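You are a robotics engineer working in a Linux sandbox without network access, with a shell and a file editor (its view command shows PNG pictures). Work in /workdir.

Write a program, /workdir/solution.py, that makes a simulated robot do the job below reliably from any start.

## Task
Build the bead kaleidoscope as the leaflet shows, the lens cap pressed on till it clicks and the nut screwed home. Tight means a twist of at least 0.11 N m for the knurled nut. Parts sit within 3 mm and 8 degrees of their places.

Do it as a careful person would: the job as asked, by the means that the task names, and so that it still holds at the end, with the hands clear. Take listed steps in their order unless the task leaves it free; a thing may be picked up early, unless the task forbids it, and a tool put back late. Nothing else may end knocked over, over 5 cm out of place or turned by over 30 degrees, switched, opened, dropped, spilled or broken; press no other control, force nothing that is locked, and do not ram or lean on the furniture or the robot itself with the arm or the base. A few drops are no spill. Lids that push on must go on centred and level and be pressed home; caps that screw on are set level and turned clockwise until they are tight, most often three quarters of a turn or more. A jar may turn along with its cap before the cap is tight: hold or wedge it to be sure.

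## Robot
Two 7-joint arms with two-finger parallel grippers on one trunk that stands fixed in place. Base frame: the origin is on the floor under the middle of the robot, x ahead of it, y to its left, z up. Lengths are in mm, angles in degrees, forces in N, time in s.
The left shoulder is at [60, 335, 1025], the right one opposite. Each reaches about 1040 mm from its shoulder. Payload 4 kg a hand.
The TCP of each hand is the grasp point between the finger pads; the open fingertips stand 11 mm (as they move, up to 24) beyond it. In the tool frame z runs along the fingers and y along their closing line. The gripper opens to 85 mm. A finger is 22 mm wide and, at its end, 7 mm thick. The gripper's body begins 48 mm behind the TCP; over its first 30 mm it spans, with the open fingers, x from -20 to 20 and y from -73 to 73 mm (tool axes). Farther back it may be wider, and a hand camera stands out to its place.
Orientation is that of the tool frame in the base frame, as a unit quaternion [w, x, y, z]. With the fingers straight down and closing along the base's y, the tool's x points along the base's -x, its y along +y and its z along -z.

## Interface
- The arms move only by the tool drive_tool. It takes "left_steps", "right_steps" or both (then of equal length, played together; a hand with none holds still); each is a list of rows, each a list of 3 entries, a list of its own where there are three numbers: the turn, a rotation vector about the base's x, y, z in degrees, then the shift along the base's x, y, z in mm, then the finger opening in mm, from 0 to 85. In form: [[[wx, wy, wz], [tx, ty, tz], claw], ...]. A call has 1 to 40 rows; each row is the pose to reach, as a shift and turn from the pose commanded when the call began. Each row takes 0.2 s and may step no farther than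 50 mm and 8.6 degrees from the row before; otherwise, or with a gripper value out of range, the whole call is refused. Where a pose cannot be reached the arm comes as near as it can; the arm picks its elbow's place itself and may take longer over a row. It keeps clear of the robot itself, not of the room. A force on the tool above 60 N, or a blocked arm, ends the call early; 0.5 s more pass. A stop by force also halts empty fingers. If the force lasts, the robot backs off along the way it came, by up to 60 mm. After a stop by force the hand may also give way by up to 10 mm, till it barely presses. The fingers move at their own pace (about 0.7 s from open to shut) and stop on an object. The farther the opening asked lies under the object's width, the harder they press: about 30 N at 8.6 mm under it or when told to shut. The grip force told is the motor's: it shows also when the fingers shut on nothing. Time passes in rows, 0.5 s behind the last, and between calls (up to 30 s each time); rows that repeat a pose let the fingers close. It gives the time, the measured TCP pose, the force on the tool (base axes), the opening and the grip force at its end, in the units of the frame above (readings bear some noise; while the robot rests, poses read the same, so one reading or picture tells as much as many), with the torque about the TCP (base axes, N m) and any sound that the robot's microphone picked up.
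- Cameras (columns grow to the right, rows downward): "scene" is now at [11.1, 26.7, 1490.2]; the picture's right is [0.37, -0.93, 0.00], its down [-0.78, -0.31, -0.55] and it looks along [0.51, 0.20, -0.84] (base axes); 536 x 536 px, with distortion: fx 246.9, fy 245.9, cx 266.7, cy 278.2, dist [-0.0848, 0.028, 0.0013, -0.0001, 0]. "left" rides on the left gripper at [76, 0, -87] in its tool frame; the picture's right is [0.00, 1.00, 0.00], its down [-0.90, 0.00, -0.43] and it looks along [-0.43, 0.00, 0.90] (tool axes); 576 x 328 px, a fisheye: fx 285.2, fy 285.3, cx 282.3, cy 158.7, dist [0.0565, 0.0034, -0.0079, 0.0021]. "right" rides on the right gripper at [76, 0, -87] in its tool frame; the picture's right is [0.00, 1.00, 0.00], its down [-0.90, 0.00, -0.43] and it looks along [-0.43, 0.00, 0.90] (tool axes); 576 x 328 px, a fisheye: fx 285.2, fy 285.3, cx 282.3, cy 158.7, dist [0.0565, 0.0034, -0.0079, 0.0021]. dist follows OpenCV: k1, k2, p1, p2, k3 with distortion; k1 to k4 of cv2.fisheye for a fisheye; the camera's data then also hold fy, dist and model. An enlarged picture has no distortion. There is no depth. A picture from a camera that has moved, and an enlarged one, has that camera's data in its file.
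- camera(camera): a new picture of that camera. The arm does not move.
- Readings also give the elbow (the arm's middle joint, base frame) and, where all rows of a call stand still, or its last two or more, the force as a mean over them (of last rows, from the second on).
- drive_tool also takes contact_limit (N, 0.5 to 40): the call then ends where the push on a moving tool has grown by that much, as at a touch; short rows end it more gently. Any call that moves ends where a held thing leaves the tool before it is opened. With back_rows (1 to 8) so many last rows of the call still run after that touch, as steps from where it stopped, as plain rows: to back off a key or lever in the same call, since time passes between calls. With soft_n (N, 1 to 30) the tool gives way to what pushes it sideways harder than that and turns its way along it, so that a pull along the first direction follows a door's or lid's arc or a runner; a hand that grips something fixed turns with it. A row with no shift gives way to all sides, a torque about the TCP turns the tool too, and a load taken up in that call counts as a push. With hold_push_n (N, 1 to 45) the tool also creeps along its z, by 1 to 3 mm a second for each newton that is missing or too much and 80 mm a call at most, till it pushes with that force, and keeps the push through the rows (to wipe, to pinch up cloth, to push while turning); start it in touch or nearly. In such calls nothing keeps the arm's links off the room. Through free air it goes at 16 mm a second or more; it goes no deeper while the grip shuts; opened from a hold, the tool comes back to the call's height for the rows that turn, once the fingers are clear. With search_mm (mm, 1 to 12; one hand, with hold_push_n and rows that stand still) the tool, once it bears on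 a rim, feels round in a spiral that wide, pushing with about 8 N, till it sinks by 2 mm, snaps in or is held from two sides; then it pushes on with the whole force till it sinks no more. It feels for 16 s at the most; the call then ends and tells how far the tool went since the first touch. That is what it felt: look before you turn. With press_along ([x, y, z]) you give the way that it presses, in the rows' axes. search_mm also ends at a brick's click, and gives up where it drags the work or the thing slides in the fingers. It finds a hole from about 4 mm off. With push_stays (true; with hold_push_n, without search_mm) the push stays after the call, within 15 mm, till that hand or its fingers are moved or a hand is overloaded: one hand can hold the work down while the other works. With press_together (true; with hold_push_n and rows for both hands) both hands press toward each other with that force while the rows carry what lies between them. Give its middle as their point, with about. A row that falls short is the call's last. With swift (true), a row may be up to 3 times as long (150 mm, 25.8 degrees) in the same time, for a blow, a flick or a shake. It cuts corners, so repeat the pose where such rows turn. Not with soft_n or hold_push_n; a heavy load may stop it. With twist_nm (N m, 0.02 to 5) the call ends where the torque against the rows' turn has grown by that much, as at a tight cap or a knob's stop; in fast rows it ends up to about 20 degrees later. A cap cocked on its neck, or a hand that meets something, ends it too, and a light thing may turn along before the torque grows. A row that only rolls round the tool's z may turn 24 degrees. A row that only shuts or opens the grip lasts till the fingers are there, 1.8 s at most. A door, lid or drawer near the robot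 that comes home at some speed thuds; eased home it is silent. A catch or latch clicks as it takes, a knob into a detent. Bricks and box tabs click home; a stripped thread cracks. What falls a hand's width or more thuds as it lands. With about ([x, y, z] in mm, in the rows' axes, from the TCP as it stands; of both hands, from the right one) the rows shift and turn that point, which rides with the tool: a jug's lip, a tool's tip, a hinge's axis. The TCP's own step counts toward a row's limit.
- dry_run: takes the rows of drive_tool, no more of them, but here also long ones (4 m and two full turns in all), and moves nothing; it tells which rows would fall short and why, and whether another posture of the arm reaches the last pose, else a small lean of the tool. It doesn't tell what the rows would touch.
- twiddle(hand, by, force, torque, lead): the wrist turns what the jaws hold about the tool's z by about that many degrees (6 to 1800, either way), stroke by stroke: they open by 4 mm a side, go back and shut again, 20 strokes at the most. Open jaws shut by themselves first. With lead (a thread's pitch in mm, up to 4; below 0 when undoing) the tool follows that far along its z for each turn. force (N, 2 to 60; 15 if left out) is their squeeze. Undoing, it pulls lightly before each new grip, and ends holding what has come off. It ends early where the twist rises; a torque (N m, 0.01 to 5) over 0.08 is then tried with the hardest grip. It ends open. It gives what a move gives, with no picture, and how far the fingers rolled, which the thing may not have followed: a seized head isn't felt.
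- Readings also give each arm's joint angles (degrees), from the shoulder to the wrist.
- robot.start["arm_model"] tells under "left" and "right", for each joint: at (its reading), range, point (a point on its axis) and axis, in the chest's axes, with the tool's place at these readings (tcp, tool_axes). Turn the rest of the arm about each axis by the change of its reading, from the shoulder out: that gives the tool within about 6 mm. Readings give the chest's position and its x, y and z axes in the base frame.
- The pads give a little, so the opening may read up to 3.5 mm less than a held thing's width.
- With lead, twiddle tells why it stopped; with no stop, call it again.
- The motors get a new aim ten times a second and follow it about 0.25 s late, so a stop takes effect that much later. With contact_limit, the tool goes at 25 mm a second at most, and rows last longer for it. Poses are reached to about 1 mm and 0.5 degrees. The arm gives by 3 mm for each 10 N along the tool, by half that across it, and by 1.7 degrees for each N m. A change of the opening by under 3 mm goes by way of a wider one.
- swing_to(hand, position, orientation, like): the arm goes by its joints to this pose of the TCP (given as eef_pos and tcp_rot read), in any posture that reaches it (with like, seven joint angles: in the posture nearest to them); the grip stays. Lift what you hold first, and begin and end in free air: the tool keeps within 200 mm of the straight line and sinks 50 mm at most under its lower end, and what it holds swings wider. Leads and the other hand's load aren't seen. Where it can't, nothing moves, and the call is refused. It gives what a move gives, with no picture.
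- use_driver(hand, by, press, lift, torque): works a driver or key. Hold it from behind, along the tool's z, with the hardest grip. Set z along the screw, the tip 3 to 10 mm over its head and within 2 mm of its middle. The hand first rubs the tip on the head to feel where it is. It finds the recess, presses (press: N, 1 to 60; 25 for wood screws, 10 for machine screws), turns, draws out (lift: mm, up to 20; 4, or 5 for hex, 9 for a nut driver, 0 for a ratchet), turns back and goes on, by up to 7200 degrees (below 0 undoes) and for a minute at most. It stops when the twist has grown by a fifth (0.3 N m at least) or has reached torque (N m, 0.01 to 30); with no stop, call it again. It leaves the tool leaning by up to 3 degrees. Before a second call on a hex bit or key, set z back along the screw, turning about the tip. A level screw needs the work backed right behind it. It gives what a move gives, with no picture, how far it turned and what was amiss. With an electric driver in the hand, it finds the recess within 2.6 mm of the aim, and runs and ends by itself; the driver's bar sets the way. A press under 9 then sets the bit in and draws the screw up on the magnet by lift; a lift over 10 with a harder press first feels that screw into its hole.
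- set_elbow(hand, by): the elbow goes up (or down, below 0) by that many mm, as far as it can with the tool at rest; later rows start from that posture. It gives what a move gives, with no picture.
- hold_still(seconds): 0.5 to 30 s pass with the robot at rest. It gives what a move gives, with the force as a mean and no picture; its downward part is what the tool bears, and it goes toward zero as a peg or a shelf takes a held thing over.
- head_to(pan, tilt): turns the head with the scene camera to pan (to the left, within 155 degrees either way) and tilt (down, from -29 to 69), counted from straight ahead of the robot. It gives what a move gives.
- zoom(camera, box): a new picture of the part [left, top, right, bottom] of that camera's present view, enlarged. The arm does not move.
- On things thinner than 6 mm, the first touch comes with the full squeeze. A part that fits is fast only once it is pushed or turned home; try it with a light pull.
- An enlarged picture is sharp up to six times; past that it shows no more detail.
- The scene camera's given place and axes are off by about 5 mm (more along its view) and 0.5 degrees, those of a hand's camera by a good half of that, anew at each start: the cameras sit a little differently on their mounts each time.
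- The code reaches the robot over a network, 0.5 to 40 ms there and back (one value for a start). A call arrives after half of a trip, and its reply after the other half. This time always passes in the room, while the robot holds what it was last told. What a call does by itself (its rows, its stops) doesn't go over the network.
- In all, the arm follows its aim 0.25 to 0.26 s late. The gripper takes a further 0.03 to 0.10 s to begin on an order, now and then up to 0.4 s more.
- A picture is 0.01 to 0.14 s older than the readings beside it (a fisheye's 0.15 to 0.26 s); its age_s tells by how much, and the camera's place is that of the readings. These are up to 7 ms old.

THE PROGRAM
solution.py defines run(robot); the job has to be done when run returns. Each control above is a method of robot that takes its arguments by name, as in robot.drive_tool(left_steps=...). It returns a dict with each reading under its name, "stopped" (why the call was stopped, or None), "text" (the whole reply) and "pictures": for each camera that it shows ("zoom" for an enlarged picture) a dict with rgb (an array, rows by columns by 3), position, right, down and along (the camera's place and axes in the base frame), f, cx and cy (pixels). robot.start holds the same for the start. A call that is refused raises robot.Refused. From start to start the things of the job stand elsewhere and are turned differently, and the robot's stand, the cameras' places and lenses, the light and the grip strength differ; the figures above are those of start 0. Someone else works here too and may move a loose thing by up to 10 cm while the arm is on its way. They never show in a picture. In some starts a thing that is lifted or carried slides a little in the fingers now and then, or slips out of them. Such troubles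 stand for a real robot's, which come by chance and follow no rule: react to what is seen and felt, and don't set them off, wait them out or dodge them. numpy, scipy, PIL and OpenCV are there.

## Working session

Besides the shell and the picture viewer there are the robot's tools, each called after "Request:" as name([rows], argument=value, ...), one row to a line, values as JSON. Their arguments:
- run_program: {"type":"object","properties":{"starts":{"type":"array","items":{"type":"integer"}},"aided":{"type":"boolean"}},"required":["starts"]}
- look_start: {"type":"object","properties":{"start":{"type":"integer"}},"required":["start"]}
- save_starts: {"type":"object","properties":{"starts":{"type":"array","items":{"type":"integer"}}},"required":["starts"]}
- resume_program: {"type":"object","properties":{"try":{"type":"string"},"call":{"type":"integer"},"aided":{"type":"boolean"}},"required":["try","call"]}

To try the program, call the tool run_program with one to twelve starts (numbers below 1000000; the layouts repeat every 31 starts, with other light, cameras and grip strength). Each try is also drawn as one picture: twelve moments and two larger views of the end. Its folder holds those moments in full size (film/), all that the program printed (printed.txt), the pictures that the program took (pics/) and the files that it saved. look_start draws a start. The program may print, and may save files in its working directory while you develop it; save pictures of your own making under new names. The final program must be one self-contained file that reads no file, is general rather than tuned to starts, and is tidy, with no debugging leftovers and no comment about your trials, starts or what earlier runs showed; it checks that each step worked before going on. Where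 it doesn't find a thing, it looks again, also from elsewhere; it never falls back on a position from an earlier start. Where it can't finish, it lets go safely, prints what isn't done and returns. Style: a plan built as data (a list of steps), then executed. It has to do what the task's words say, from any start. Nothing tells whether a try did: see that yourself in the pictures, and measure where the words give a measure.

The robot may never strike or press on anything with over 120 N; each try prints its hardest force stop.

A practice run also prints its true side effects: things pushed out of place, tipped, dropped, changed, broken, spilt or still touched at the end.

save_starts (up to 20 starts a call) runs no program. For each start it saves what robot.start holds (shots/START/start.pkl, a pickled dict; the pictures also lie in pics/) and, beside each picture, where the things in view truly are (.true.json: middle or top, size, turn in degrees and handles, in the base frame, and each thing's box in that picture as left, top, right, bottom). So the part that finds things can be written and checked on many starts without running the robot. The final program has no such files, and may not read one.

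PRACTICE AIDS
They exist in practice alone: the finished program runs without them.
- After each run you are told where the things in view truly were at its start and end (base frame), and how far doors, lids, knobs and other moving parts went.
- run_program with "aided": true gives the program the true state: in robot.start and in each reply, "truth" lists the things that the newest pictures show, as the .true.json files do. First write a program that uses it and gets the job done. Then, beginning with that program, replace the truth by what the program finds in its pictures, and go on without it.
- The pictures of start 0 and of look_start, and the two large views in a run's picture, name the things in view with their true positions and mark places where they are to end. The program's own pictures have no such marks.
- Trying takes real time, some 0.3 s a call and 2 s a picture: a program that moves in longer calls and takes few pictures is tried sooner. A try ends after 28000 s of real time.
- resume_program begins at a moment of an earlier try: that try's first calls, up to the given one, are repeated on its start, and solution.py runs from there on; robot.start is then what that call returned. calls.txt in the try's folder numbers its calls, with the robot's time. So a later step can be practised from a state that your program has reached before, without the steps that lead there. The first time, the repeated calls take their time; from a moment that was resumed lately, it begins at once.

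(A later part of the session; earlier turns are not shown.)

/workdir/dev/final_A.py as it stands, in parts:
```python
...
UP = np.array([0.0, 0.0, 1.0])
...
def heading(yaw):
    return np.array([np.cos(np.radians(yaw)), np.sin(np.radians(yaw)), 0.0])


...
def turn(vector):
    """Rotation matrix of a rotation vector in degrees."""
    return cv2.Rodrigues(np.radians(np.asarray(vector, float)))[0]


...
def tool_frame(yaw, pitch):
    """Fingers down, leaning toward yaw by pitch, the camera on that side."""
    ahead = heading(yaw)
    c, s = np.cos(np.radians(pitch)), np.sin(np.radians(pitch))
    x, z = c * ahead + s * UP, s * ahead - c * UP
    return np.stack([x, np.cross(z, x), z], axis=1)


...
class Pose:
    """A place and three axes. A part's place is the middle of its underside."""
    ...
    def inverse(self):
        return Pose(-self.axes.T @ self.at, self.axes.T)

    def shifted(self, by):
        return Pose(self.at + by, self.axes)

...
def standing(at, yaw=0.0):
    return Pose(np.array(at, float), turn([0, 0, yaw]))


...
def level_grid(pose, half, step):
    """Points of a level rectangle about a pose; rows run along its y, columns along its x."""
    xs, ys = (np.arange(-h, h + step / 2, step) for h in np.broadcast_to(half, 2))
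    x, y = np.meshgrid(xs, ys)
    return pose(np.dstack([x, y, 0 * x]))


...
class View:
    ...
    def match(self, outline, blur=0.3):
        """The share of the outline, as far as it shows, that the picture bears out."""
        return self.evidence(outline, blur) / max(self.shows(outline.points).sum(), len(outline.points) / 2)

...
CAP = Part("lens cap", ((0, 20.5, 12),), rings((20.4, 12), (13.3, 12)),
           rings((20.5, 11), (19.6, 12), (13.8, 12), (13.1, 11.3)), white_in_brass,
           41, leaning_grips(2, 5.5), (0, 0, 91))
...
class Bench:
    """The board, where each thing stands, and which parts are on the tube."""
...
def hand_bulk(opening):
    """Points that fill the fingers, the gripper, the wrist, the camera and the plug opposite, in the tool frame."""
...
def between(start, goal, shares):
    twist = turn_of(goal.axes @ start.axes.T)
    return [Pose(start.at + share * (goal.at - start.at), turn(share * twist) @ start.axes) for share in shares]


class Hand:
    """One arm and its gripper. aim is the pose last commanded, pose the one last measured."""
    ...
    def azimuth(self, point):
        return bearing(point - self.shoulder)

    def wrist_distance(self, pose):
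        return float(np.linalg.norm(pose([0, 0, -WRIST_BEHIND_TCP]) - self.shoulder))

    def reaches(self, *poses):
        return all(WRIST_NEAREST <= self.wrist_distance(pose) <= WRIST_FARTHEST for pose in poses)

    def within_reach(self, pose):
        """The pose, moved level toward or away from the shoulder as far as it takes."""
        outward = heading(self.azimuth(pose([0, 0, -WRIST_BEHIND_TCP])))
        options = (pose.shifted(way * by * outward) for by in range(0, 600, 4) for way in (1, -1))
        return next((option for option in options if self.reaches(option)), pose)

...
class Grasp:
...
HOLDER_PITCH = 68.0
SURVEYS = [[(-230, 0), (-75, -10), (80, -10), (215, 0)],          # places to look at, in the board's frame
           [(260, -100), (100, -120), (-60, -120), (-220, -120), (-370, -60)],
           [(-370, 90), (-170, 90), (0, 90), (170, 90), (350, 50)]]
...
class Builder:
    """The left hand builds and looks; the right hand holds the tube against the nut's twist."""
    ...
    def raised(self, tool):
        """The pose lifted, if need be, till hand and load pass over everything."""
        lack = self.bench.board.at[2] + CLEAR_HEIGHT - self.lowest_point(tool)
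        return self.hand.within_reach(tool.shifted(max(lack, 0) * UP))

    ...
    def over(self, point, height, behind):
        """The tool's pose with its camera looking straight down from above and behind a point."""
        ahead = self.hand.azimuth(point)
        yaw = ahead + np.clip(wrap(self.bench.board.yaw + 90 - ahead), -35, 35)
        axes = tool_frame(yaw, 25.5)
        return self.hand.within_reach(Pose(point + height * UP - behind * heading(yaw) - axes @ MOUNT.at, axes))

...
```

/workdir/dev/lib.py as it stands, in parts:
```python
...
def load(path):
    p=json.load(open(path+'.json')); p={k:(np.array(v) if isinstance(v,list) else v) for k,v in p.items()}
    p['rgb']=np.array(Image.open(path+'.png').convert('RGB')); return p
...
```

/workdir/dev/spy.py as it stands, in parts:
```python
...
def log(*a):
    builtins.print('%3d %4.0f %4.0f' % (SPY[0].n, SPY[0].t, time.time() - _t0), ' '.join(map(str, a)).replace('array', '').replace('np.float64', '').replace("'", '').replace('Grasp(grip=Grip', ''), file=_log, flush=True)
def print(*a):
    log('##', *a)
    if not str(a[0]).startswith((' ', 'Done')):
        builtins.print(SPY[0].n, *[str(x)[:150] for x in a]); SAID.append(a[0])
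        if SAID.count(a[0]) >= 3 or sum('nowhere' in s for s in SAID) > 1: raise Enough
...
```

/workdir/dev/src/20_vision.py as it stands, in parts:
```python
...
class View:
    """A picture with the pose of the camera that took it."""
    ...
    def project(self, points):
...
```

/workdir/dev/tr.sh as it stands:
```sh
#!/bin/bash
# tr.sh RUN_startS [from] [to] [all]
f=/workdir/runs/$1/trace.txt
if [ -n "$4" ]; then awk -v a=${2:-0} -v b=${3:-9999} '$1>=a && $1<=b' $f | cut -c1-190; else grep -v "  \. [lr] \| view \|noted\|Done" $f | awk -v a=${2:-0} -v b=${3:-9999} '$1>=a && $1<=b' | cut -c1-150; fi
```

View /workdir/runs/037_start22/film.png

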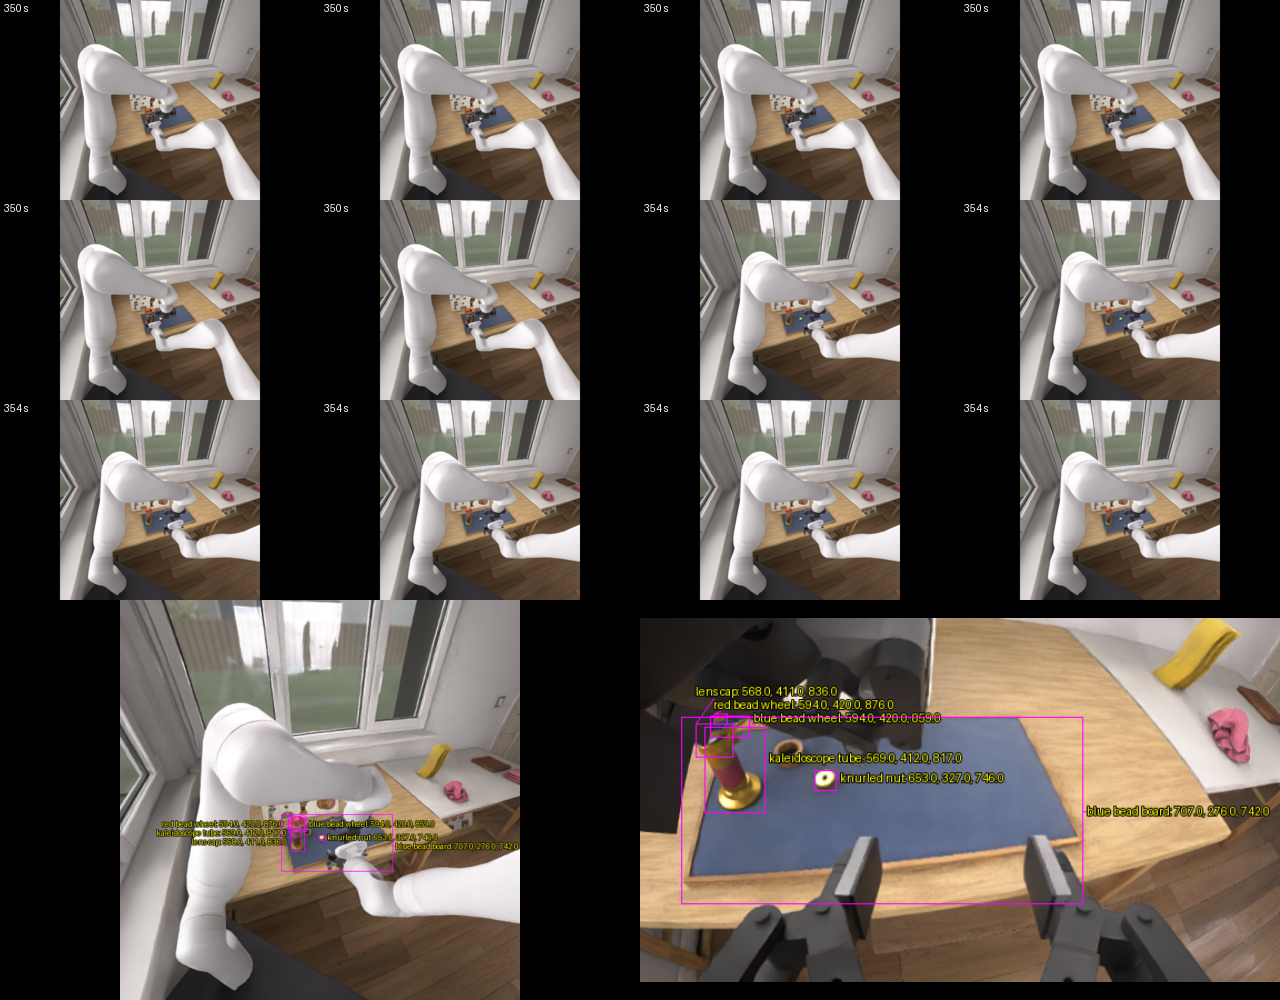

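```bash
cd /workdir/dev && cat > gapscan.py <<'EOF'
import pickle, re, glob, sys, numpy as np
sys.path.insert(0, '/workdir/dev')
import final_A as S
from scipy.spatial import cKDTree
st = pickle.load(open('/workdir/shots/0/start.pkl', 'rb'))
def fk(side, q):
    m = st['arm_model'][side]; T = S.Pose(np.array(st['chest position'], float), np.eye(3)); pts = []
    for a, at, p, ax in zip(q, m['at'], m['point'], m['axis']):
        R = S.turn(np.array(ax) * (a - at)); p = np.array(p, float)
        pts.append(T(p)); T = T * S.Pose(p - R @ p, R)
    axes = np.array(m['tool_axes'], float).T
    return T * S.Pose(np.array(m['tcp'], float), S.Rotation.from_matrix(axes).as_matrix()), np.array(pts)
def seg(a, b): return a + np.linspace(0, 1, 12)[:, None] * (b - a)
def gap(L, R):
    (lp, lw, lj), (rp, rw, rj) = L, R
    a, b = lp(S.hand_bulk(round(lw))), rp(S.hand_bulk(round(rw)))
    hh = cKDTree(a).query(b[::2])[0].min() if np.linalg.norm(lp.at - rp.at) < 520 else 300
    la, ra = np.vstack([seg(lj[1], lj[3]), seg(lj[3], lj[5])]), np.vstack([seg(rj[1], rj[3]), seg(rj[3], rj[5])])
    arm = min(cKDTree(la).query(b[::9])[0].min() - 60, cKDTree(ra).query(a[::9])[0].min() - 60, cKDTree(la).query(ra)[0].min() - 120)
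    return hh, arm
def scan(f):
    cur, out, phase = {}, [], ''
    for line in open(f):
        if 'Done:' in line: phase = line.split('Done:')[1].strip()[:22]
        m = re.match(r'\s*(\d+)\s+\d+\s+\d+\s+\. ([lr]) (\d+).*?\[([-\d., ]+)\] F.* w ([-\d.]+) .* j \[([-\d ]+)\]', line)
        if not m: continue
        n, h, rows, pos, w, q = m.groups(); side = 'left' if h == 'l' else 'right'
        pose, js = fk(side, [float(x) for x in q.split()]); pose.at = np.array(eval(pos)); w = min(max(float(w), 0), 85)
        old = cur.get(h); cur[h] = (pose, w, js)
        if old is None or len(cur) < 2: continue
        k = int(np.linalg.norm(old[0].at - pose.at) / 30) + 1
        for s, p in zip(np.arange(1, k + 1) / k, S.between(old[0], pose, np.arange(1, k + 1) / k)):
            c = dict(cur); c[h] = (p, w, old[2] + s * (js - old[2]))
            out.append((*gap(c['l'], c['r']), n, h, phase))
    return out
if __name__ == '__main__':
    for f in sorted(sum((glob.glob('/workdir/runs/%s_*/trace.txt' % r) for r in sys.argv[1:]), [])):
        o = scan(f)
        if not o: continue
        early = [x for x in o if not x[4].startswith(('put the red', 'start the', 'screw'))] or o
        fmt = lambda x, i: '%4.0f@%s%s' % (x[i], x[2], x[3])
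        print(f.split('/')[3], 'hand-hand all', fmt(min(o), 0), ' early', fmt(min(early), 0), '| arm', fmt(min(o, key=lambda x: x[1]), 1), min(o, key=lambda x: x[1])[4], flush=True)
EOF
python3 -c "
import gapscan as G, numpy as np
p,j=G.fk('left',G.st['left_joint angles']); print(p.at,p.axes.round(2),j.round()); print(G.st['left_eef_pos'],G.st['left_elbow'])
p,j=G.fk('right',[6,25,-15,125,-5,-37,10]); print(p.at,p.axes.round(2))"; timeout 550 python3 gapscan.py 025 027 030
```

```text
[ 406.53188998  492.6353819  1112.65673554] [[-1.  0.  0.]
 [ 0.  1.  0.]
 [-0.  0. -1.]] [[  60.  330.  896.]
 [  60.  335. 1025.]
 [  96.  341. 1232.]
 [ 134.  336. 1439.]
 [ 316.  438. 1428.]
 [ 406.  493. 1422.]
 [ 406.  493. 1255.]]
[406.4, 492.4, 1112.8] [135.0, 338.2, 1439.4]
[ 645.4474286  -135.98410509 1020.15950056] [[ 0.36  0.33  0.87]
 [ 0.13 -0.94  0.3 ]
 [ 0.92  0.01 -0.38]]
025_start40 hand-hand all    7@147r  early  115@90l | arm  105@147r put the red wheel on t
025_start63 hand-hand all   22@255r  early   94@117l | arm   88@168l start the knurled nut 
025_start65 hand-hand all   22@318r  early   61@214l | arm   83@101l slide the mirror prism
025_start66 hand-hand all    6@141r  early    6@141r | arm  102@142r put the spacer collar 
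025_start67 hand-hand all   23@197l  early  155@12l | arm  132@257r start the knurled nut 
025_start68 hand-hand all   23@192l  early  142@11l | arm   40@192l start the knurled nut 
025_start69 hand-hand all   21@188l  early   25@62r | arm  103@80l slide the mirror prism
025_start70 hand-hand all   22@213l  early   75@149l | arm   88@198l start the knurled nut 
025_start71 hand-hand all    7@220r  early  118@14l | arm   67@291l start the knurled nut 
025_start72 hand-hand all   20@208l  early   96@141l | arm   84@168l put the red wheel on t
025_start73 hand-hand all   22@255l  early   86@104l | arm   74@110l put the spacer collar 
025_start74 hand-hand all   99@121l  early   99@121l | arm  178@21l find the board and the
027_start69 hand-hand all   19@193l  early   22@66r | arm  128@64r slide the mirror prism
027_start74 hand-hand all   21@182l  early   98@117l | arm   95@182l start the knurled nut 
027_start75 hand-hand all   26@263l  early  124@115l | arm   68@201l start the knurled nut 
027_start76 hand-hand all   24@196l  early   91@142l | arm  124@147l put the blue wheel on 
027_start77 hand-hand all   23@214r  early  112@127l | arm  106@129l put the blue wheel on 
027_start78 hand-hand all   20@215l  early  149@11l | arm  138@275r start the knurled nut 
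027_start79 hand-hand all   22@222r  early   85@98l | arm  109@180l start the knurled nut 
027_start80 hand-hand all   23@250l  early   72@164l | arm   69@164l put the blue wheel on 
027_start81 hand-hand all   24@281r  early   84@150l | arm  131@247l start the knurled nut 
027_start93 hand-hand all   24@188l  early   72@121l | arm   73@124l put the blue wheel on 
027_start94 hand-hand all   20@221l  early   90@121l | arm  100@172l start the knurled nut 
027_start95 hand-hand all   22@168l  early  118@101l | arm   78@168l start the knurled nut 
030_start22 hand-hand all   22@213l  early  102@69l | arm  123@223l start the knurled nut 
```

```bash
cd /workdir/dev && ./tr.sh 025_start40 140 150 all | cut -c1-130; echo; ./tr.sh 025_start66 134 146 all | cut -c1-130; echo; ./tr.sh 025_start71 212 226 all | cut -c1-130; echo;  ./tr.sh 025_start68 186 194 all | cut -c1-130
```

```text
140  278 1110 view 26 look_at_tube
140  278 1111 SEATED red wheel True [577.3 405.5 740.1] 34 (err, ([-2.2, -0.4,  1.1]), -1, tilt, 0) (([602., 422., 868.]), -11.0, 
140  278 1111 ## Done: put the red wheel on the axle
141  280 1113  . l 7 [619.5, 387.5, 1049.2] F [-0.9, -0.1, 0.6] Tz 0.02 w 85.4 0.1 j [ 35  28  49  84  -6  57 -35]  
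142  280 1142 view 27 overlook
142  280 1143 noted (knurled nut, ([687, 451, 740]))
142  280 1143 found knurled nut [686.7 450.5 740.1] 0 (err, ([-0.3,  0.5,  1.1]), , tilt, 0)
142  280 1144 NO ROOM knurled nut
143  283 1146  . l 7 [515.6, 359.0, 949.2] F [-0.7, 0.4, -0.5] Tz 0.0 w 85.4 0.1 j [ 50  22  54 114   0  33 -41]  
144  283 1177 view 28 look_at_tube
144  283 1178 TUBE [578.2 405.3 740.1] 34 (err, ([-1.3, -0.6,  1.1]), -1, tilt, 0)
145  287 1181  . r 15 [494.7, 284.1, 908.1] F [0.4, -0.1, -0.4] Tz 0.01 w 62.7 0.1 j [ 38  52 -26 102 -11 -41  28]  
146  289 1183  . r 6 [536.2, 345.2, 816.4] F [0.3, 0.3, -0.3] Tz 0.01 w 62.7 0.1 j [ 40  68 -25  84  -8 -38  30]  
147  293 1186  . r 4 (conta, 5) [574.1, 397.8, 789.5] F [-0.1, -0.1, 0.2] Tz -0.01 w 62.7 0.1 j [ 44  76 -23  66  -9 -28  31]  
148  294 1188  . r 2 [573.9, 397.9, 789.7] F [0.3, 0.4, 0.1] Tz -0.01 w 33.5 38.3 j [ 44  76 -23  66  -9 -28  31]  
149  297 1195  . r 7 [583.7, 357.9, 789.9] F [0.7, 0.4, -1.7] Tz -0.05 w 33.5 37.7 j [ 39  74 -25  73  -4 -32  29]  
150  299 1198  . r 2 [584.3, 358.0, 790.8] F [-0.2, -0.1, -1.1] Tz 0.0 w 62.8 0.2 j [ 38  74 -26  73  -3 -32  28]  

134  276 1023  . l 7 [835.3, 222.0, 944.5] F [0.3, 1.1, 0.3] Tz 0.05 w 46.0 0.1 j [ 3 48 -9 64  8 33 -2]  
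134  276 1023 SEATED blue wheel False [710.5 305.2 739.3] 20 (err, ([0.2, 0.8, 0.3]), 0, tilt, 0) (([790., 267., 739.]), -45.0, 0)
135  279 1026  . l 10 [641.2, 273.3, 947.8] F [-0.6, 0.0, 0.2] Tz -0.02 w 85.3 0.0 j [ 27  31  18  91  12  41 -50]  
136  279 1052 view 24 look_at_tube
136  279 1053 TUBE [710.8 305.1 739.3] 20 (err, ([0.5, 0.8, 0.3]), 0, tilt, 0)
137  280 1054  . l 2 [641.3, 273.2, 947.6] F [0.4, -0.8, -0.3] Tz -0.02 w 85.3 0.1 j [ 27  31  18  91  12  41 -50]  
138  280 1077 view 25 look_at_tube
138  280 1078 TUBE [710.7 305.2 739.3] 20 (err, ([0.4, 0.9, 0.3]), 0, tilt, 0)
139  284 1081  . r 13 [605.4, 202.1, 906.6] F [0.1, 0.2, -0.3] Tz 0.04 w 62.1 0.1 j [ 33  52 -18 100  -7 -39  19]  
140  286 1088  . r 6 [660.2, 254.8, 816.4] F [-0.6, 0.2, -0.7] Tz -0.03 w 62.1 0.0 j [ 35  67 -17  82  -5 -36  20]  
141  289 1091  . r 4 (conta, 5) [704.8, 299.7, 790.5] F [0.5, 0.6, -0.4] Tz -0.01 w 62.1 0.0 j [ 37  75 -15  64  -6 -26  20]  
142  290 1094  . r 2 [706.0, 300.1, 790.9] F [2.2, 1.0, 0.2] Tz -0.04 w 33.7 35.1 j [ 37  75 -15  63  -6 -26  20]  
143  293 1101  . r 11 [637.3, 297.5, 790.9] F [2.4, -0.3, -0.4] Tz -0.01 w 33.7 35.2 j [ 41  71 -14  77 -11 -36  21]  
144  294 1103  . r 2 [636.9, 297.6, 790.4] F [-0.6, 0.4, 0.6] Tz -0.04 w 62.3 0.0 j [ 41  71 -14  77 -11 -36  21]  
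145  296 1104  . r 7 [591.1, 252.0, 816.6] F [1.0, 0.3, -0.8] Tz 0.02 w 62.6 0.0 j [ 39  64 -16  93 -10 -46  20]  
146  298 1106  . r 6 [536.6, 199.4, 906.4] F [-0.8, -0.7, 0.4] Tz 0.02 w 62.6 0.1 j [ 38  49 -18 110 -14 -48  20]  

212  392 1447  . l 5 [516.6, 363.7, 947.5] F [-0.1, 0.1, -0.7] Tz 0.0 w 85.3 0.0 j [ 42  19  43 114   8  33 -50]  
213  392 1469 view 33 look_at_tube
213  392 1470 SEATED red wheel True [579.7 405.2 737.8] 29 (err, ([ 0.4, -0.9, -1.2]), 1, tilt, 0) (([604., 420., 868.]), -32.0, 0
213  392 1470 ## Done: put the red wheel on the axle
214  395 1472  . l 7 [619.1, 386.2, 1047.7] F [-0.4, -0.8, -0.2] Tz -0.01 w 85.3 0.1 j [ 30  26  40  84   0  56 -40]  
215  395 1486 view 34 overlook
215  395 1486 noted (knurled nut, ([687, 448, 738]))
215  395 1486 found knurled nut [687.  448.3 737.8] 0 (err, ([ 0. , -1.7, -1.2]), , tilt, 0)
215  395 1487 NO ROOM knurled nut
216  398 1489  . l 7 [518.0, 363.2, 948.4] F [0.3, -0.1, 0.5] Tz -0.04 w 85.3 0.1 j [ 41  20  42 114   8  34 -50]  
217  398 1500 view 35 look_at_tube
217  398 1501 TUBE [579.5 405.4 737.8] 29 (err, ([ 0.1, -0.8, -1.2]), 1, tilt, 0)
218  402 1504  . r 16 [495.9, 285.3, 903.7] F [0.1, -0.4, -0.1] Tz -0.01 w 62.3 0.1 j [ 69  51  22 103  10 -41 -24]  
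219  404 1505  . r 6 [540.4, 346.2, 816.2] F [-0.4, -0.3, 0.1] Tz 0.0 w 62.3 0.1 j [ 66  66  21  85   8 -38 -25]  
220  407 1508  . r 4 (conta, 5) [577.5, 399.7, 789.7] F [-0.3, 0.1, -0.1] Tz 0.03 w 62.3 0.1 j [ 64  74  19  66   9 -28 -26]  
221  409 1510  . r 2 [576.6, 400.3, 789.6] F [-2.3, 0.4, 0.2] Tz 0.09 w 34.5 38.5 j [ 64  74  19  66   9 -28 -26]  
222  411 1515  . r 7 [591.9, 364.4, 789.8] F [0.6, -0.5, 0.1] Tz 0.03 w 34.5 39.1 j [ 61  72  19  72  12 -33 -28]  
223  414 1517  . r 2 [591.3, 364.9, 790.1] F [0.8, 1.4, -0.1] Tz 0.05 w 61.8 0.2 j [ 61  72  19  72  12 -33 -28]  
224  415 1520  . r 7 [555.7, 310.8, 815.0] F [-0.1, 0.4, -0.1] Tz -0.01 w 61.8 0.1 j [ 62  65  20  89  11 -42 -25]  
225  417 1521  . r 6 [511.5, 249.5, 907.4] F [0.6, -0.1, -0.8] Tz 0.01 w 61.8 0.0 j [ 64  49  21 107  15 -44 -24]  
226  420 1524  . r 14 [629.6, -81.6, 1025.4] F [-0.4, -1.1, 0.4] Tz 0.01 w 61.8 0.1 j [ 47  26  32 125  18 -38 -25]  

186  373 1533  . l 21 (conta, 3) [618.6, 297.1, 917.8] F [0.6, -0.3, -1.0] Tz -0.01 w 26.3 40.6 j [  5  40   4  73  -3  68 -23] in
186  373 1533 lowered True height 153.0 (([619., 297., 892.]), 10.0, 0) (([592.3, 286.3, 739. ]), 22.0, 0)
187  376 1550  . l 15 [619.5, 296.7, 918.6] F [-0.8, 0.2, 0.0] Tz 0.01 w 26.3 41.7 j [  20   42   32   74  -22   70 -124]  
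188  384 1576  . l 36 (twist, 0.08) [620.0, 297.7, 917.1] F [-0.7, 1.4, 2.6] Tz 0.02 w 26.3 40.7 j [-14  45 -36  72  26  71 122]  
189  387 1582  . l 13 (conta, 6) [620.1, 297.5, 917.1] F [0.0, 0.9, -2.6] Tz 0.0 w 26.3 40.9 j [-14  45 -36  72  26  71 122] in ro
190  388 1585  . l 2 [620.5, 296.8, 917.3] F [0.0, 0.0, -0.3] Tz 0.01 w 37.9 0.0 j [-14  45 -36  72  26  71 122]  
190  388 1585 ## Done: start the knurled nut on its thread
191  389 1587  . l 2 (conta, 5) [619.3, 295.7, 907.9] F [-0.2, 0.2, 0.4] Tz -0.05 w 40.1 0.0 j [-14  46 -36  72  26  70 122]  
192  394 1597  . l 13 [619.3, 295.8, 907.4] F [-0.6, -1.3, 0.3] Tz -0.02 w 40.1 0.0 j [  36   58   76   75  -55   86 -102]  
193  395 1601  . l 2 [619.6, 296.2, 908.9] F [0.9, 1.0, 0.1] Tz 0.0 w 26.0 38.6 j [  36   58   76   75  -55   86 -102]  
194  400 1613  . l 13 (twist, 0.08) [620.0, 297.4, 907.7] F [0.1, 2.6, -0.2] Tz -0.03 w 26.0 37.9 j [-26  58 -69  72  53  83 106] 
```

```bash
cd /workdir/dev && python3 - <<'EOF'
import glob, pickle, numpy as np
seen = {}
for f in sorted(glob.glob('/workdir/runs/*/view005.pkl')):
    s = int(f.split('start')[1].split('/')[0]) % 31
    try: st = pickle.load(open(f, 'rb')).get('state')
    except Exception as e: continue
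    if st: seen[s] = st
pickle.dump(seen, open('layouts.pkl', 'wb'))
for s, st in sorted(seen.items()):
    at, ax = st['board']; print(s, at.round(), round(np.degrees(np.arctan2(ax[1,0], ax[0,0]))), st['places'].get('tube', [np.zeros(3)])[0].round(), end=' | ')
EOF
```

```text
0 [663. 324. 739.] -47 [696. 291. 739.] | 1 [670. 313. 740.] -45 [728. 288. 740.] | 2 [637. 334. 739.] -49 [549. 522. 739.] | 3 [658. 299. 739.] -47 [701. 350. 739.] | 4 [671. 313. 739.] -45 [763. 349. 739.] | 5 [667. 307. 739.] -42 [680. 402. 739.] | 6 [637. 347. 739.] -45 [585. 350. 739.] | 7 [671. 314. 740.] -45 [716. 392. 740.] | 8 [633. 345. 739.] -44 [584. 275. 739.] | 9 [643. 344. 738.] -46 [735. 187. 738.] | 10 [660. 308. 738.] -46 [599. 265. 738.] | 11 [671. 311. 739.] -46 [691. 402. 739.] | 12 [685. 288. 740.] -41 [622. 245. 740.] | 13 [644. 330. 738.] -44 [369. 512. 729.] | 14 [675. 304. 738.] -43 [685. 276. 738.] | 15 [673. 310. 740.] -45 [633. 332. 740.] | 16 [637. 349. 740.] -45 [640. 408. 740.] | 17 [663. 320. 739.] -46 [561. 329. 739.] | 18 [682. 302. 738.] -43 [638. 272. 738.] | 19 [673. 309. 738.] -45 [679. 401. 738.] | 22 [708. 275. 738.] -45 [524. 550. 729.] | 
```

```bash
cd /workdir/dev && cat > park.py <<'EOF'
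import pickle, numpy as np, final_A as S
from final_A import *
from scipy.spatial import cKDTree
st = pickle.load(open('/workdir/shots/0/start.pkl', 'rb'))
class R: start = st
L = pickle.load(open('layouts.pkl', 'rb'))
def builder(k, aside=25):
    B = Builder.__new__(Builder); B.hand, B.holder, B.load = Hand(R, 'left'), Hand(R, 'right'), None
    B.bench = Bench(Pose(*L[k]['board'])); side = B.holder.azimuth(B.bench.board.at) - aside
    B.holder_rest = Pose(B.holder.shoulder + 620 * heading(side), tool_frame(side, HOLDER_PITCH)); return B
def route(B, at):
    h = B.holder; axes = tool_frame(h.azimuth(at), HOLDER_PITCH); g = Pose(at + 48 * UP - 8 * axes[:, 2], axes)
    w = [B.holder_rest, h.within_reach(g.shifted(-150 * axes[:, 2] + 60 * UP)), g.shifted(-70 * axes[:, 2]), g]
    return [p for a, b in zip(w, w[1:]) for p in between(a, b, np.linspace(0, 1, 8))]
for H, behind in ((420, 60), (500, 60), (540, 60), (580, 60), (540, 0)):
    res = []
    for k in (2, 8, 12, 22):
        B = builder(k); park = B.over(B.bench.board([-230, 0, 0]), H, behind); T = cKDTree(park(hand_bulk(85)))
        g = [(min(T.query(p(hand_bulk(62))[::4], distance_upper_bound=300)[0].min() for p in route(B, at)), B.bench.board.inverse()(at)[:2].round())
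             for at in level_grid(B.bench.board, (330, 180), 60).reshape(-1, 3)]
        res.append((k, park.at.round(), round(B.hand.wrist_distance(park)), *[np.round(x) for x in min(g, key=lambda x: x[0])]))
    print(H, behind, *res, sep='\n    ')
for aside in (25, 32):
  for k in (2, 12, 22):
    B = builder(k, aside); T = cKDTree(B.holder_rest(hand_bulk(85))); out = []
    gap = lambda p: T.query(p(hand_bulk(85))[::3])[0].min()
    sv = min(gap(B.raised(B.over(B.bench.board([*s, 0]), 420, 60))) for sur in SURVEYS for s in sur)
    for at in level_grid(B.bench.board.shifted(B.bench.board.axes[:, 0] * 220), (120, 180), 60).reshape(-1, 3):
        if not B.hand.reaches(Grasp(CAP.grips[0], B.hand.azimuth(at), 57).tool(CAP, standing(at))): continue
        for tw in (0, 45, 89):
            tool = B.raised(Grasp(CAP.grips[0], B.hand.azimuth(at) + tw, 57).tool(CAP, standing(at)))
            out.append((tw, round(gap(tool)), tuple(B.bench.board.inverse()(at)[:2].round())))
    print('aside', aside, k, 'survey', round(sv), [min((o[1], o[2]) for o in out if o[0] == tw) for tw in (0, 45, 89)], sum(o[1] < 15 for o in out), len(out))
EOF
timeout 560 python3 park.py | sed 's/np.float64//g; s/array//g'
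```

```text
420
    60
    (2, ([ 417.,  447., 1048.]), 397, (2.0), ([-330.,  120.]))
    (8, ([ 405.,  441., 1048.]), 393, (3.0), ([-330.,  120.]))
    (12, ([ 450.,  371., 1049.]), 432, (1.0), ([-210.,  180.]))
    (22, ([ 480.,  373., 1047.]), 448, (1.0), ([-210.,  180.]))
500
    60
    (2, ([ 417.,  447., 1128.]), 461, (59.0), ([-270.,  180.]))
    (8, ([ 405.,  441., 1128.]), 458, (58.0), ([-330.,  180.]))
    (12, ([ 450.,  371., 1129.]), 491, (58.0), ([-270.,  180.]))
    (22, ([ 480.,  373., 1127.]), 505, (58.0), ([-270.,  180.]))
540
    60
    (2, ([ 417.,  447., 1168.]), 495, (95.0), ([-330.,  180.]))
    (8, ([ 405.,  441., 1168.]), 492, (95.0), ([-330.,  180.]))
    (12, ([ 450.,  371., 1169.]), 523, (97.0), ([-330.,  180.]))
    (22, ([ 480.,  373., 1167.]), 536, (96.0), ([-330.,  180.]))
580
    60
    (2, ([ 417.,  447., 1208.]), 530, (132.0), ([-330.,  180.]))
    (8, ([ 405.,  441., 1208.]), 526, (132.0), ([-330.,  180.]))
    (12, ([ 450.,  371., 1209.]), 556, (134.0), ([-330.,  180.]))
    (22, ([ 480.,  373., 1207.]), 568, (133.0), ([-330.,  180.]))
540
    0
    (2, ([ 462.,  487., 1168.]), 523, (106.0), ([-330.,  180.]))
    (8, ([ 447.,  484., 1168.]), 517, (106.0), ([-330.,  180.]))
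    (12, ([ 490.,  415., 1169.]), 544, (110.0), ([-330.,  180.]))
    (22, ([ 523.,  415., 1167.]), 560, (109.0), ([-330.,  180.]))
aside 25 2 survey 36 [(2, ((280.0), (-180.0))), (1, ((340.0), (-180.0))), (1, ((220.0), (-180.0)))] 18 96
aside 25 12 survey 80 [(41, ((220.0), (-180.0))), (1, ((220.0), (-180.0))), (3, ((340.0), (-180.0)))] 8 81
aside 25 22 survey 74 [(40, ((280.0), (-180.0))), (2, ((340.0), (-180.0))), (1, ((280.0), (-180.0)))] 9 78
aside 32 2 survey 61 [(19, ((340.0), (-180.0))), (2, ((340.0), (-180.0))), (1, ((280.0), (-180.0)))] 6 96
aside 32 12 survey 103 [(77, ((340.0), (-180.0))), (18, ((280.0), (-180.0))), (24, ((280.0), (-180.0)))] 0 81
aside 32 22 survey 100 [(69, ((340.0), (-180.0))), (5, ((340.0), (-180.0))), (21, ((340.0), (-180.0)))] 2 78
```

```bash
cd /workdir/dev && cat > wallscan.py <<'EOF'
import re, glob, pickle, numpy as np, gapscan as G, final_A as S
rows = []
for f in sorted(glob.glob('/workdir/runs/02[57]_*/trace.txt') + glob.glob('/workdir/runs/030_*/trace.txt')):
    b = S.Pose(*pickle.load(open(f.replace('trace.txt', 'view005.pkl'), 'rb'))['state']['board']).inverse(); e = []; r = []
    for line in open(f):
        m = re.match(r'\s*(\d+)\s+\d+\s+\d+\s+\. ([lr]) .* j \[([-\d ]+)\]', line)
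        if m:
            js = G.fk('left' if m[2] == 'l' else 'right', [float(x) for x in m[3].split()])[1]
            (e if m[2] == 'l' else r).append([*b(js[3]), *b(js[5]), int(m[1])])
    e = np.array(e); r = np.array(r)
    print(f.split('/')[3], 'shoulder x %.0f' % b([60, 335, 1025])[0], 'elbow min x', e[e[:, 0].argmin(), [0, 1, 2, 6]].round(), 'min z', e[:, 2].min().round(), 'wrist min x', e[:, 3].min().round(), 'max y', e[:, 4].max().round(), '| R elbow min z', r[:, 2].min().round(), 'wrist', r[:, 5].min().round())
EOF
python3 wallscan.py
```

```text
025_start40 shoulder x -397 elbow min x [-582.  -91.  447.   56.] min z 447.0 wrist min x -366.0 max y 107.0 | R elbow min z 389.0 wrist 166.0
025_start63 shoulder x -451 elbow min x [-449. -415.  705.    3.] min z 496.0 wrist min x -281.0 max y 112.0 | R elbow min z 437.0 wrist 170.0
025_start65 shoulder x -436 elbow min x [-467. -395.  704.  186.] min z 417.0 wrist min x -277.0 max y 10.0 | R elbow min z 438.0 wrist 161.0
025_start66 shoulder x -449 elbow min x [-671. -169.  538.  115.] min z 397.0 wrist min x -369.0 max y 133.0 | R elbow min z 396.0 wrist 161.0
025_start67 shoulder x -473 elbow min x [-513. -225.  672.   43.] min z 489.0 wrist min x -341.0 max y 56.0 | R elbow min z 397.0 wrist 166.0
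025_start68 shoulder x -400 elbow min x [-572. -243.  626.  124.] min z 504.0 wrist min x -349.0 max y 48.0 | R elbow min z 435.0 wrist 163.0
025_start69 shoulder x -448 elbow min x [-638. -434.  658.  282.] min z 484.0 wrist min x -373.0 max y 66.0 | R elbow min z 375.0 wrist 164.0
025_start70 shoulder x -402 elbow min x [-436. -468.  701.    3.] min z 478.0 wrist min x -365.0 max y 96.0 | R elbow min z 425.0 wrist 160.0
025_start71 shoulder x -399 elbow min x [-591.  -90.  443.   60.] min z 436.0 wrist min x -366.0 max y 66.0 | R elbow min z 401.0 wrist 164.0
025_start72 shoulder x -435 elbow min x [-714. -263.  556.   71.] min z 454.0 wrist min x -458.0 max y 64.0 | R elbow min z 432.0 wrist 166.0
025_start73 shoulder x -443 elbow min x [-467. -433.  705.   30.] min z 296.0 wrist min x -381.0 max y 82.0 | R elbow min z 438.0 wrist 163.0
025_start74 shoulder x -503 elbow min x [-492. -370.  706.    3.] min z 483.0 wrist min x -278.0 max y 23.0 | R elbow min z 668.0 wrist 403.0
027_start69 shoulder x -449 elbow min x [-479. -459.  702.   30.] min z 467.0 wrist min x -347.0 max y 67.0 | R elbow min z 374.0 wrist 165.0
027_start74 shoulder x -503 elbow min x [-500. -371.  705.    3.] min z 437.0 wrist min x -279.0 max y 140.0 | R elbow min z 444.0 wrist 169.0
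027_start75 shoulder x -424 elbow min x [-491.  -64.  521.  183.] min z 472.0 wrist min x -322.0 max y 33.0 | R elbow min z 393.0 wrist 168.0
027_start76 shoulder x -473 elbow min x [-700.  -57.  373.   56.] min z 373.0 wrist min x -392.0 max y 74.0 | R elbow min z 439.0 wrist 166.0
027_start77 shoulder x -452 elbow min x [-462. -414.  705.  145.] min z 470.0 wrist min x -243.0 max y -5.0 | R elbow min z 423.0 wrist 162.0
027_start78 shoulder x -398 elbow min x [-533. -113.  535.  103.] min z 475.0 wrist min x -374.0 max y 71.0 | R elbow min z 375.0 wrist 172.0
027_start79 shoulder x -433 elbow min x [-633. -184.  566.   86.] min z 484.0 wrist min x -407.0 max y 30.0 | R elbow min z 396.0 wrist 164.0
027_start80 shoulder x -475 elbow min x [-526. -207.  653.   59.] min z 441.0 wrist min x -348.0 max y 24.0 | R elbow min z 426.0 wrist 169.0
027_start81 shoulder x -451 elbow min x [-471.  -62.  508.  244.] min z 508.0 wrist min x -234.0 max y 69.0 | R elbow min z 361.0 wrist 160.0
027_start93 shoulder x -420 elbow min x [-493. -429.  699.  141.] min z 475.0 wrist min x -230.0 max y -39.0 | R elbow min z 438.0 wrist 164.0
027_start94 shoulder x -447 elbow min x [-445. -414.  706.    4.] min z 491.0 wrist min x -278.0 max y 114.0 | R elbow min z 431.0 wrist 161.0
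027_start95 shoulder x -380 elbow min x [-475. -107.  526.  180.] min z 526.0 wrist min x -228.0 max y 30.0 | R elbow min z 385.0 wrist 170.0
030_start22 shoulder x -500 elbow min x [-473. -400.  706.    3.] min z 347.0 wrist min x -316.0 max y 110.0 | R elbow min z 439.0 wrist 164.0
```

View /workdir/start0/pics/000_scene.png

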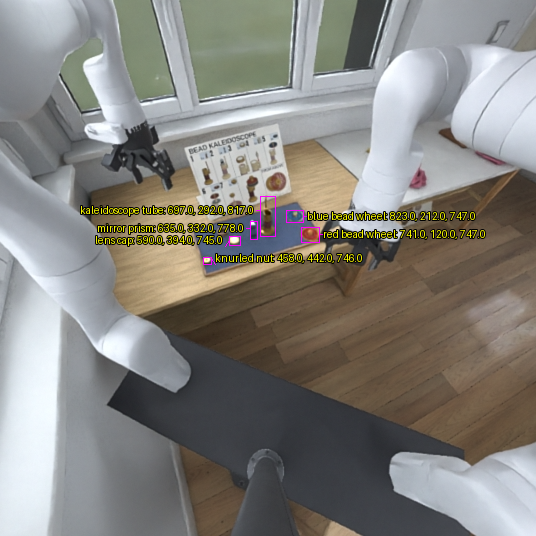

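```bash
cd /workdir/dev && python3 - <<'EOF'
import pickle, numpy as np, cv2, final_A as S
L = pickle.load(open('layouts.pkl', 'rb')); ims = []
for k in (0, 8, 12, 14):
    st = pickle.load(open('/workdir/shots/%d/start.pkl' % k, 'rb')); v = S.View(st['pictures']['scene']); b = S.Pose(*L[k]['board'])
    im = cv2.resize(st['pictures']['scene']['rgb'][..., ::-1].copy(), None, fx=1.4, fy=1.4)
    for x, col in ((-600, (0, 0, 255)), (-700, (0, 200, 0)), (-800, (255, 0, 0))):
        for z, ys in ((-739, (-1000, -200)), (-9, (-200, 400))):
            p = (v.project(b([[x, y, z] for y in np.linspace(*ys, 30)])) * 1.4).astype(np.int32)
            cv2.polylines(im, [p], False, col, 1)
    ims.append(im)
cv2.imwrite('wall.png', np.vstack([np.hstack(ims[:2]), np.hstack(ims[2:])]))
EOF
```

```text
(no output)
```

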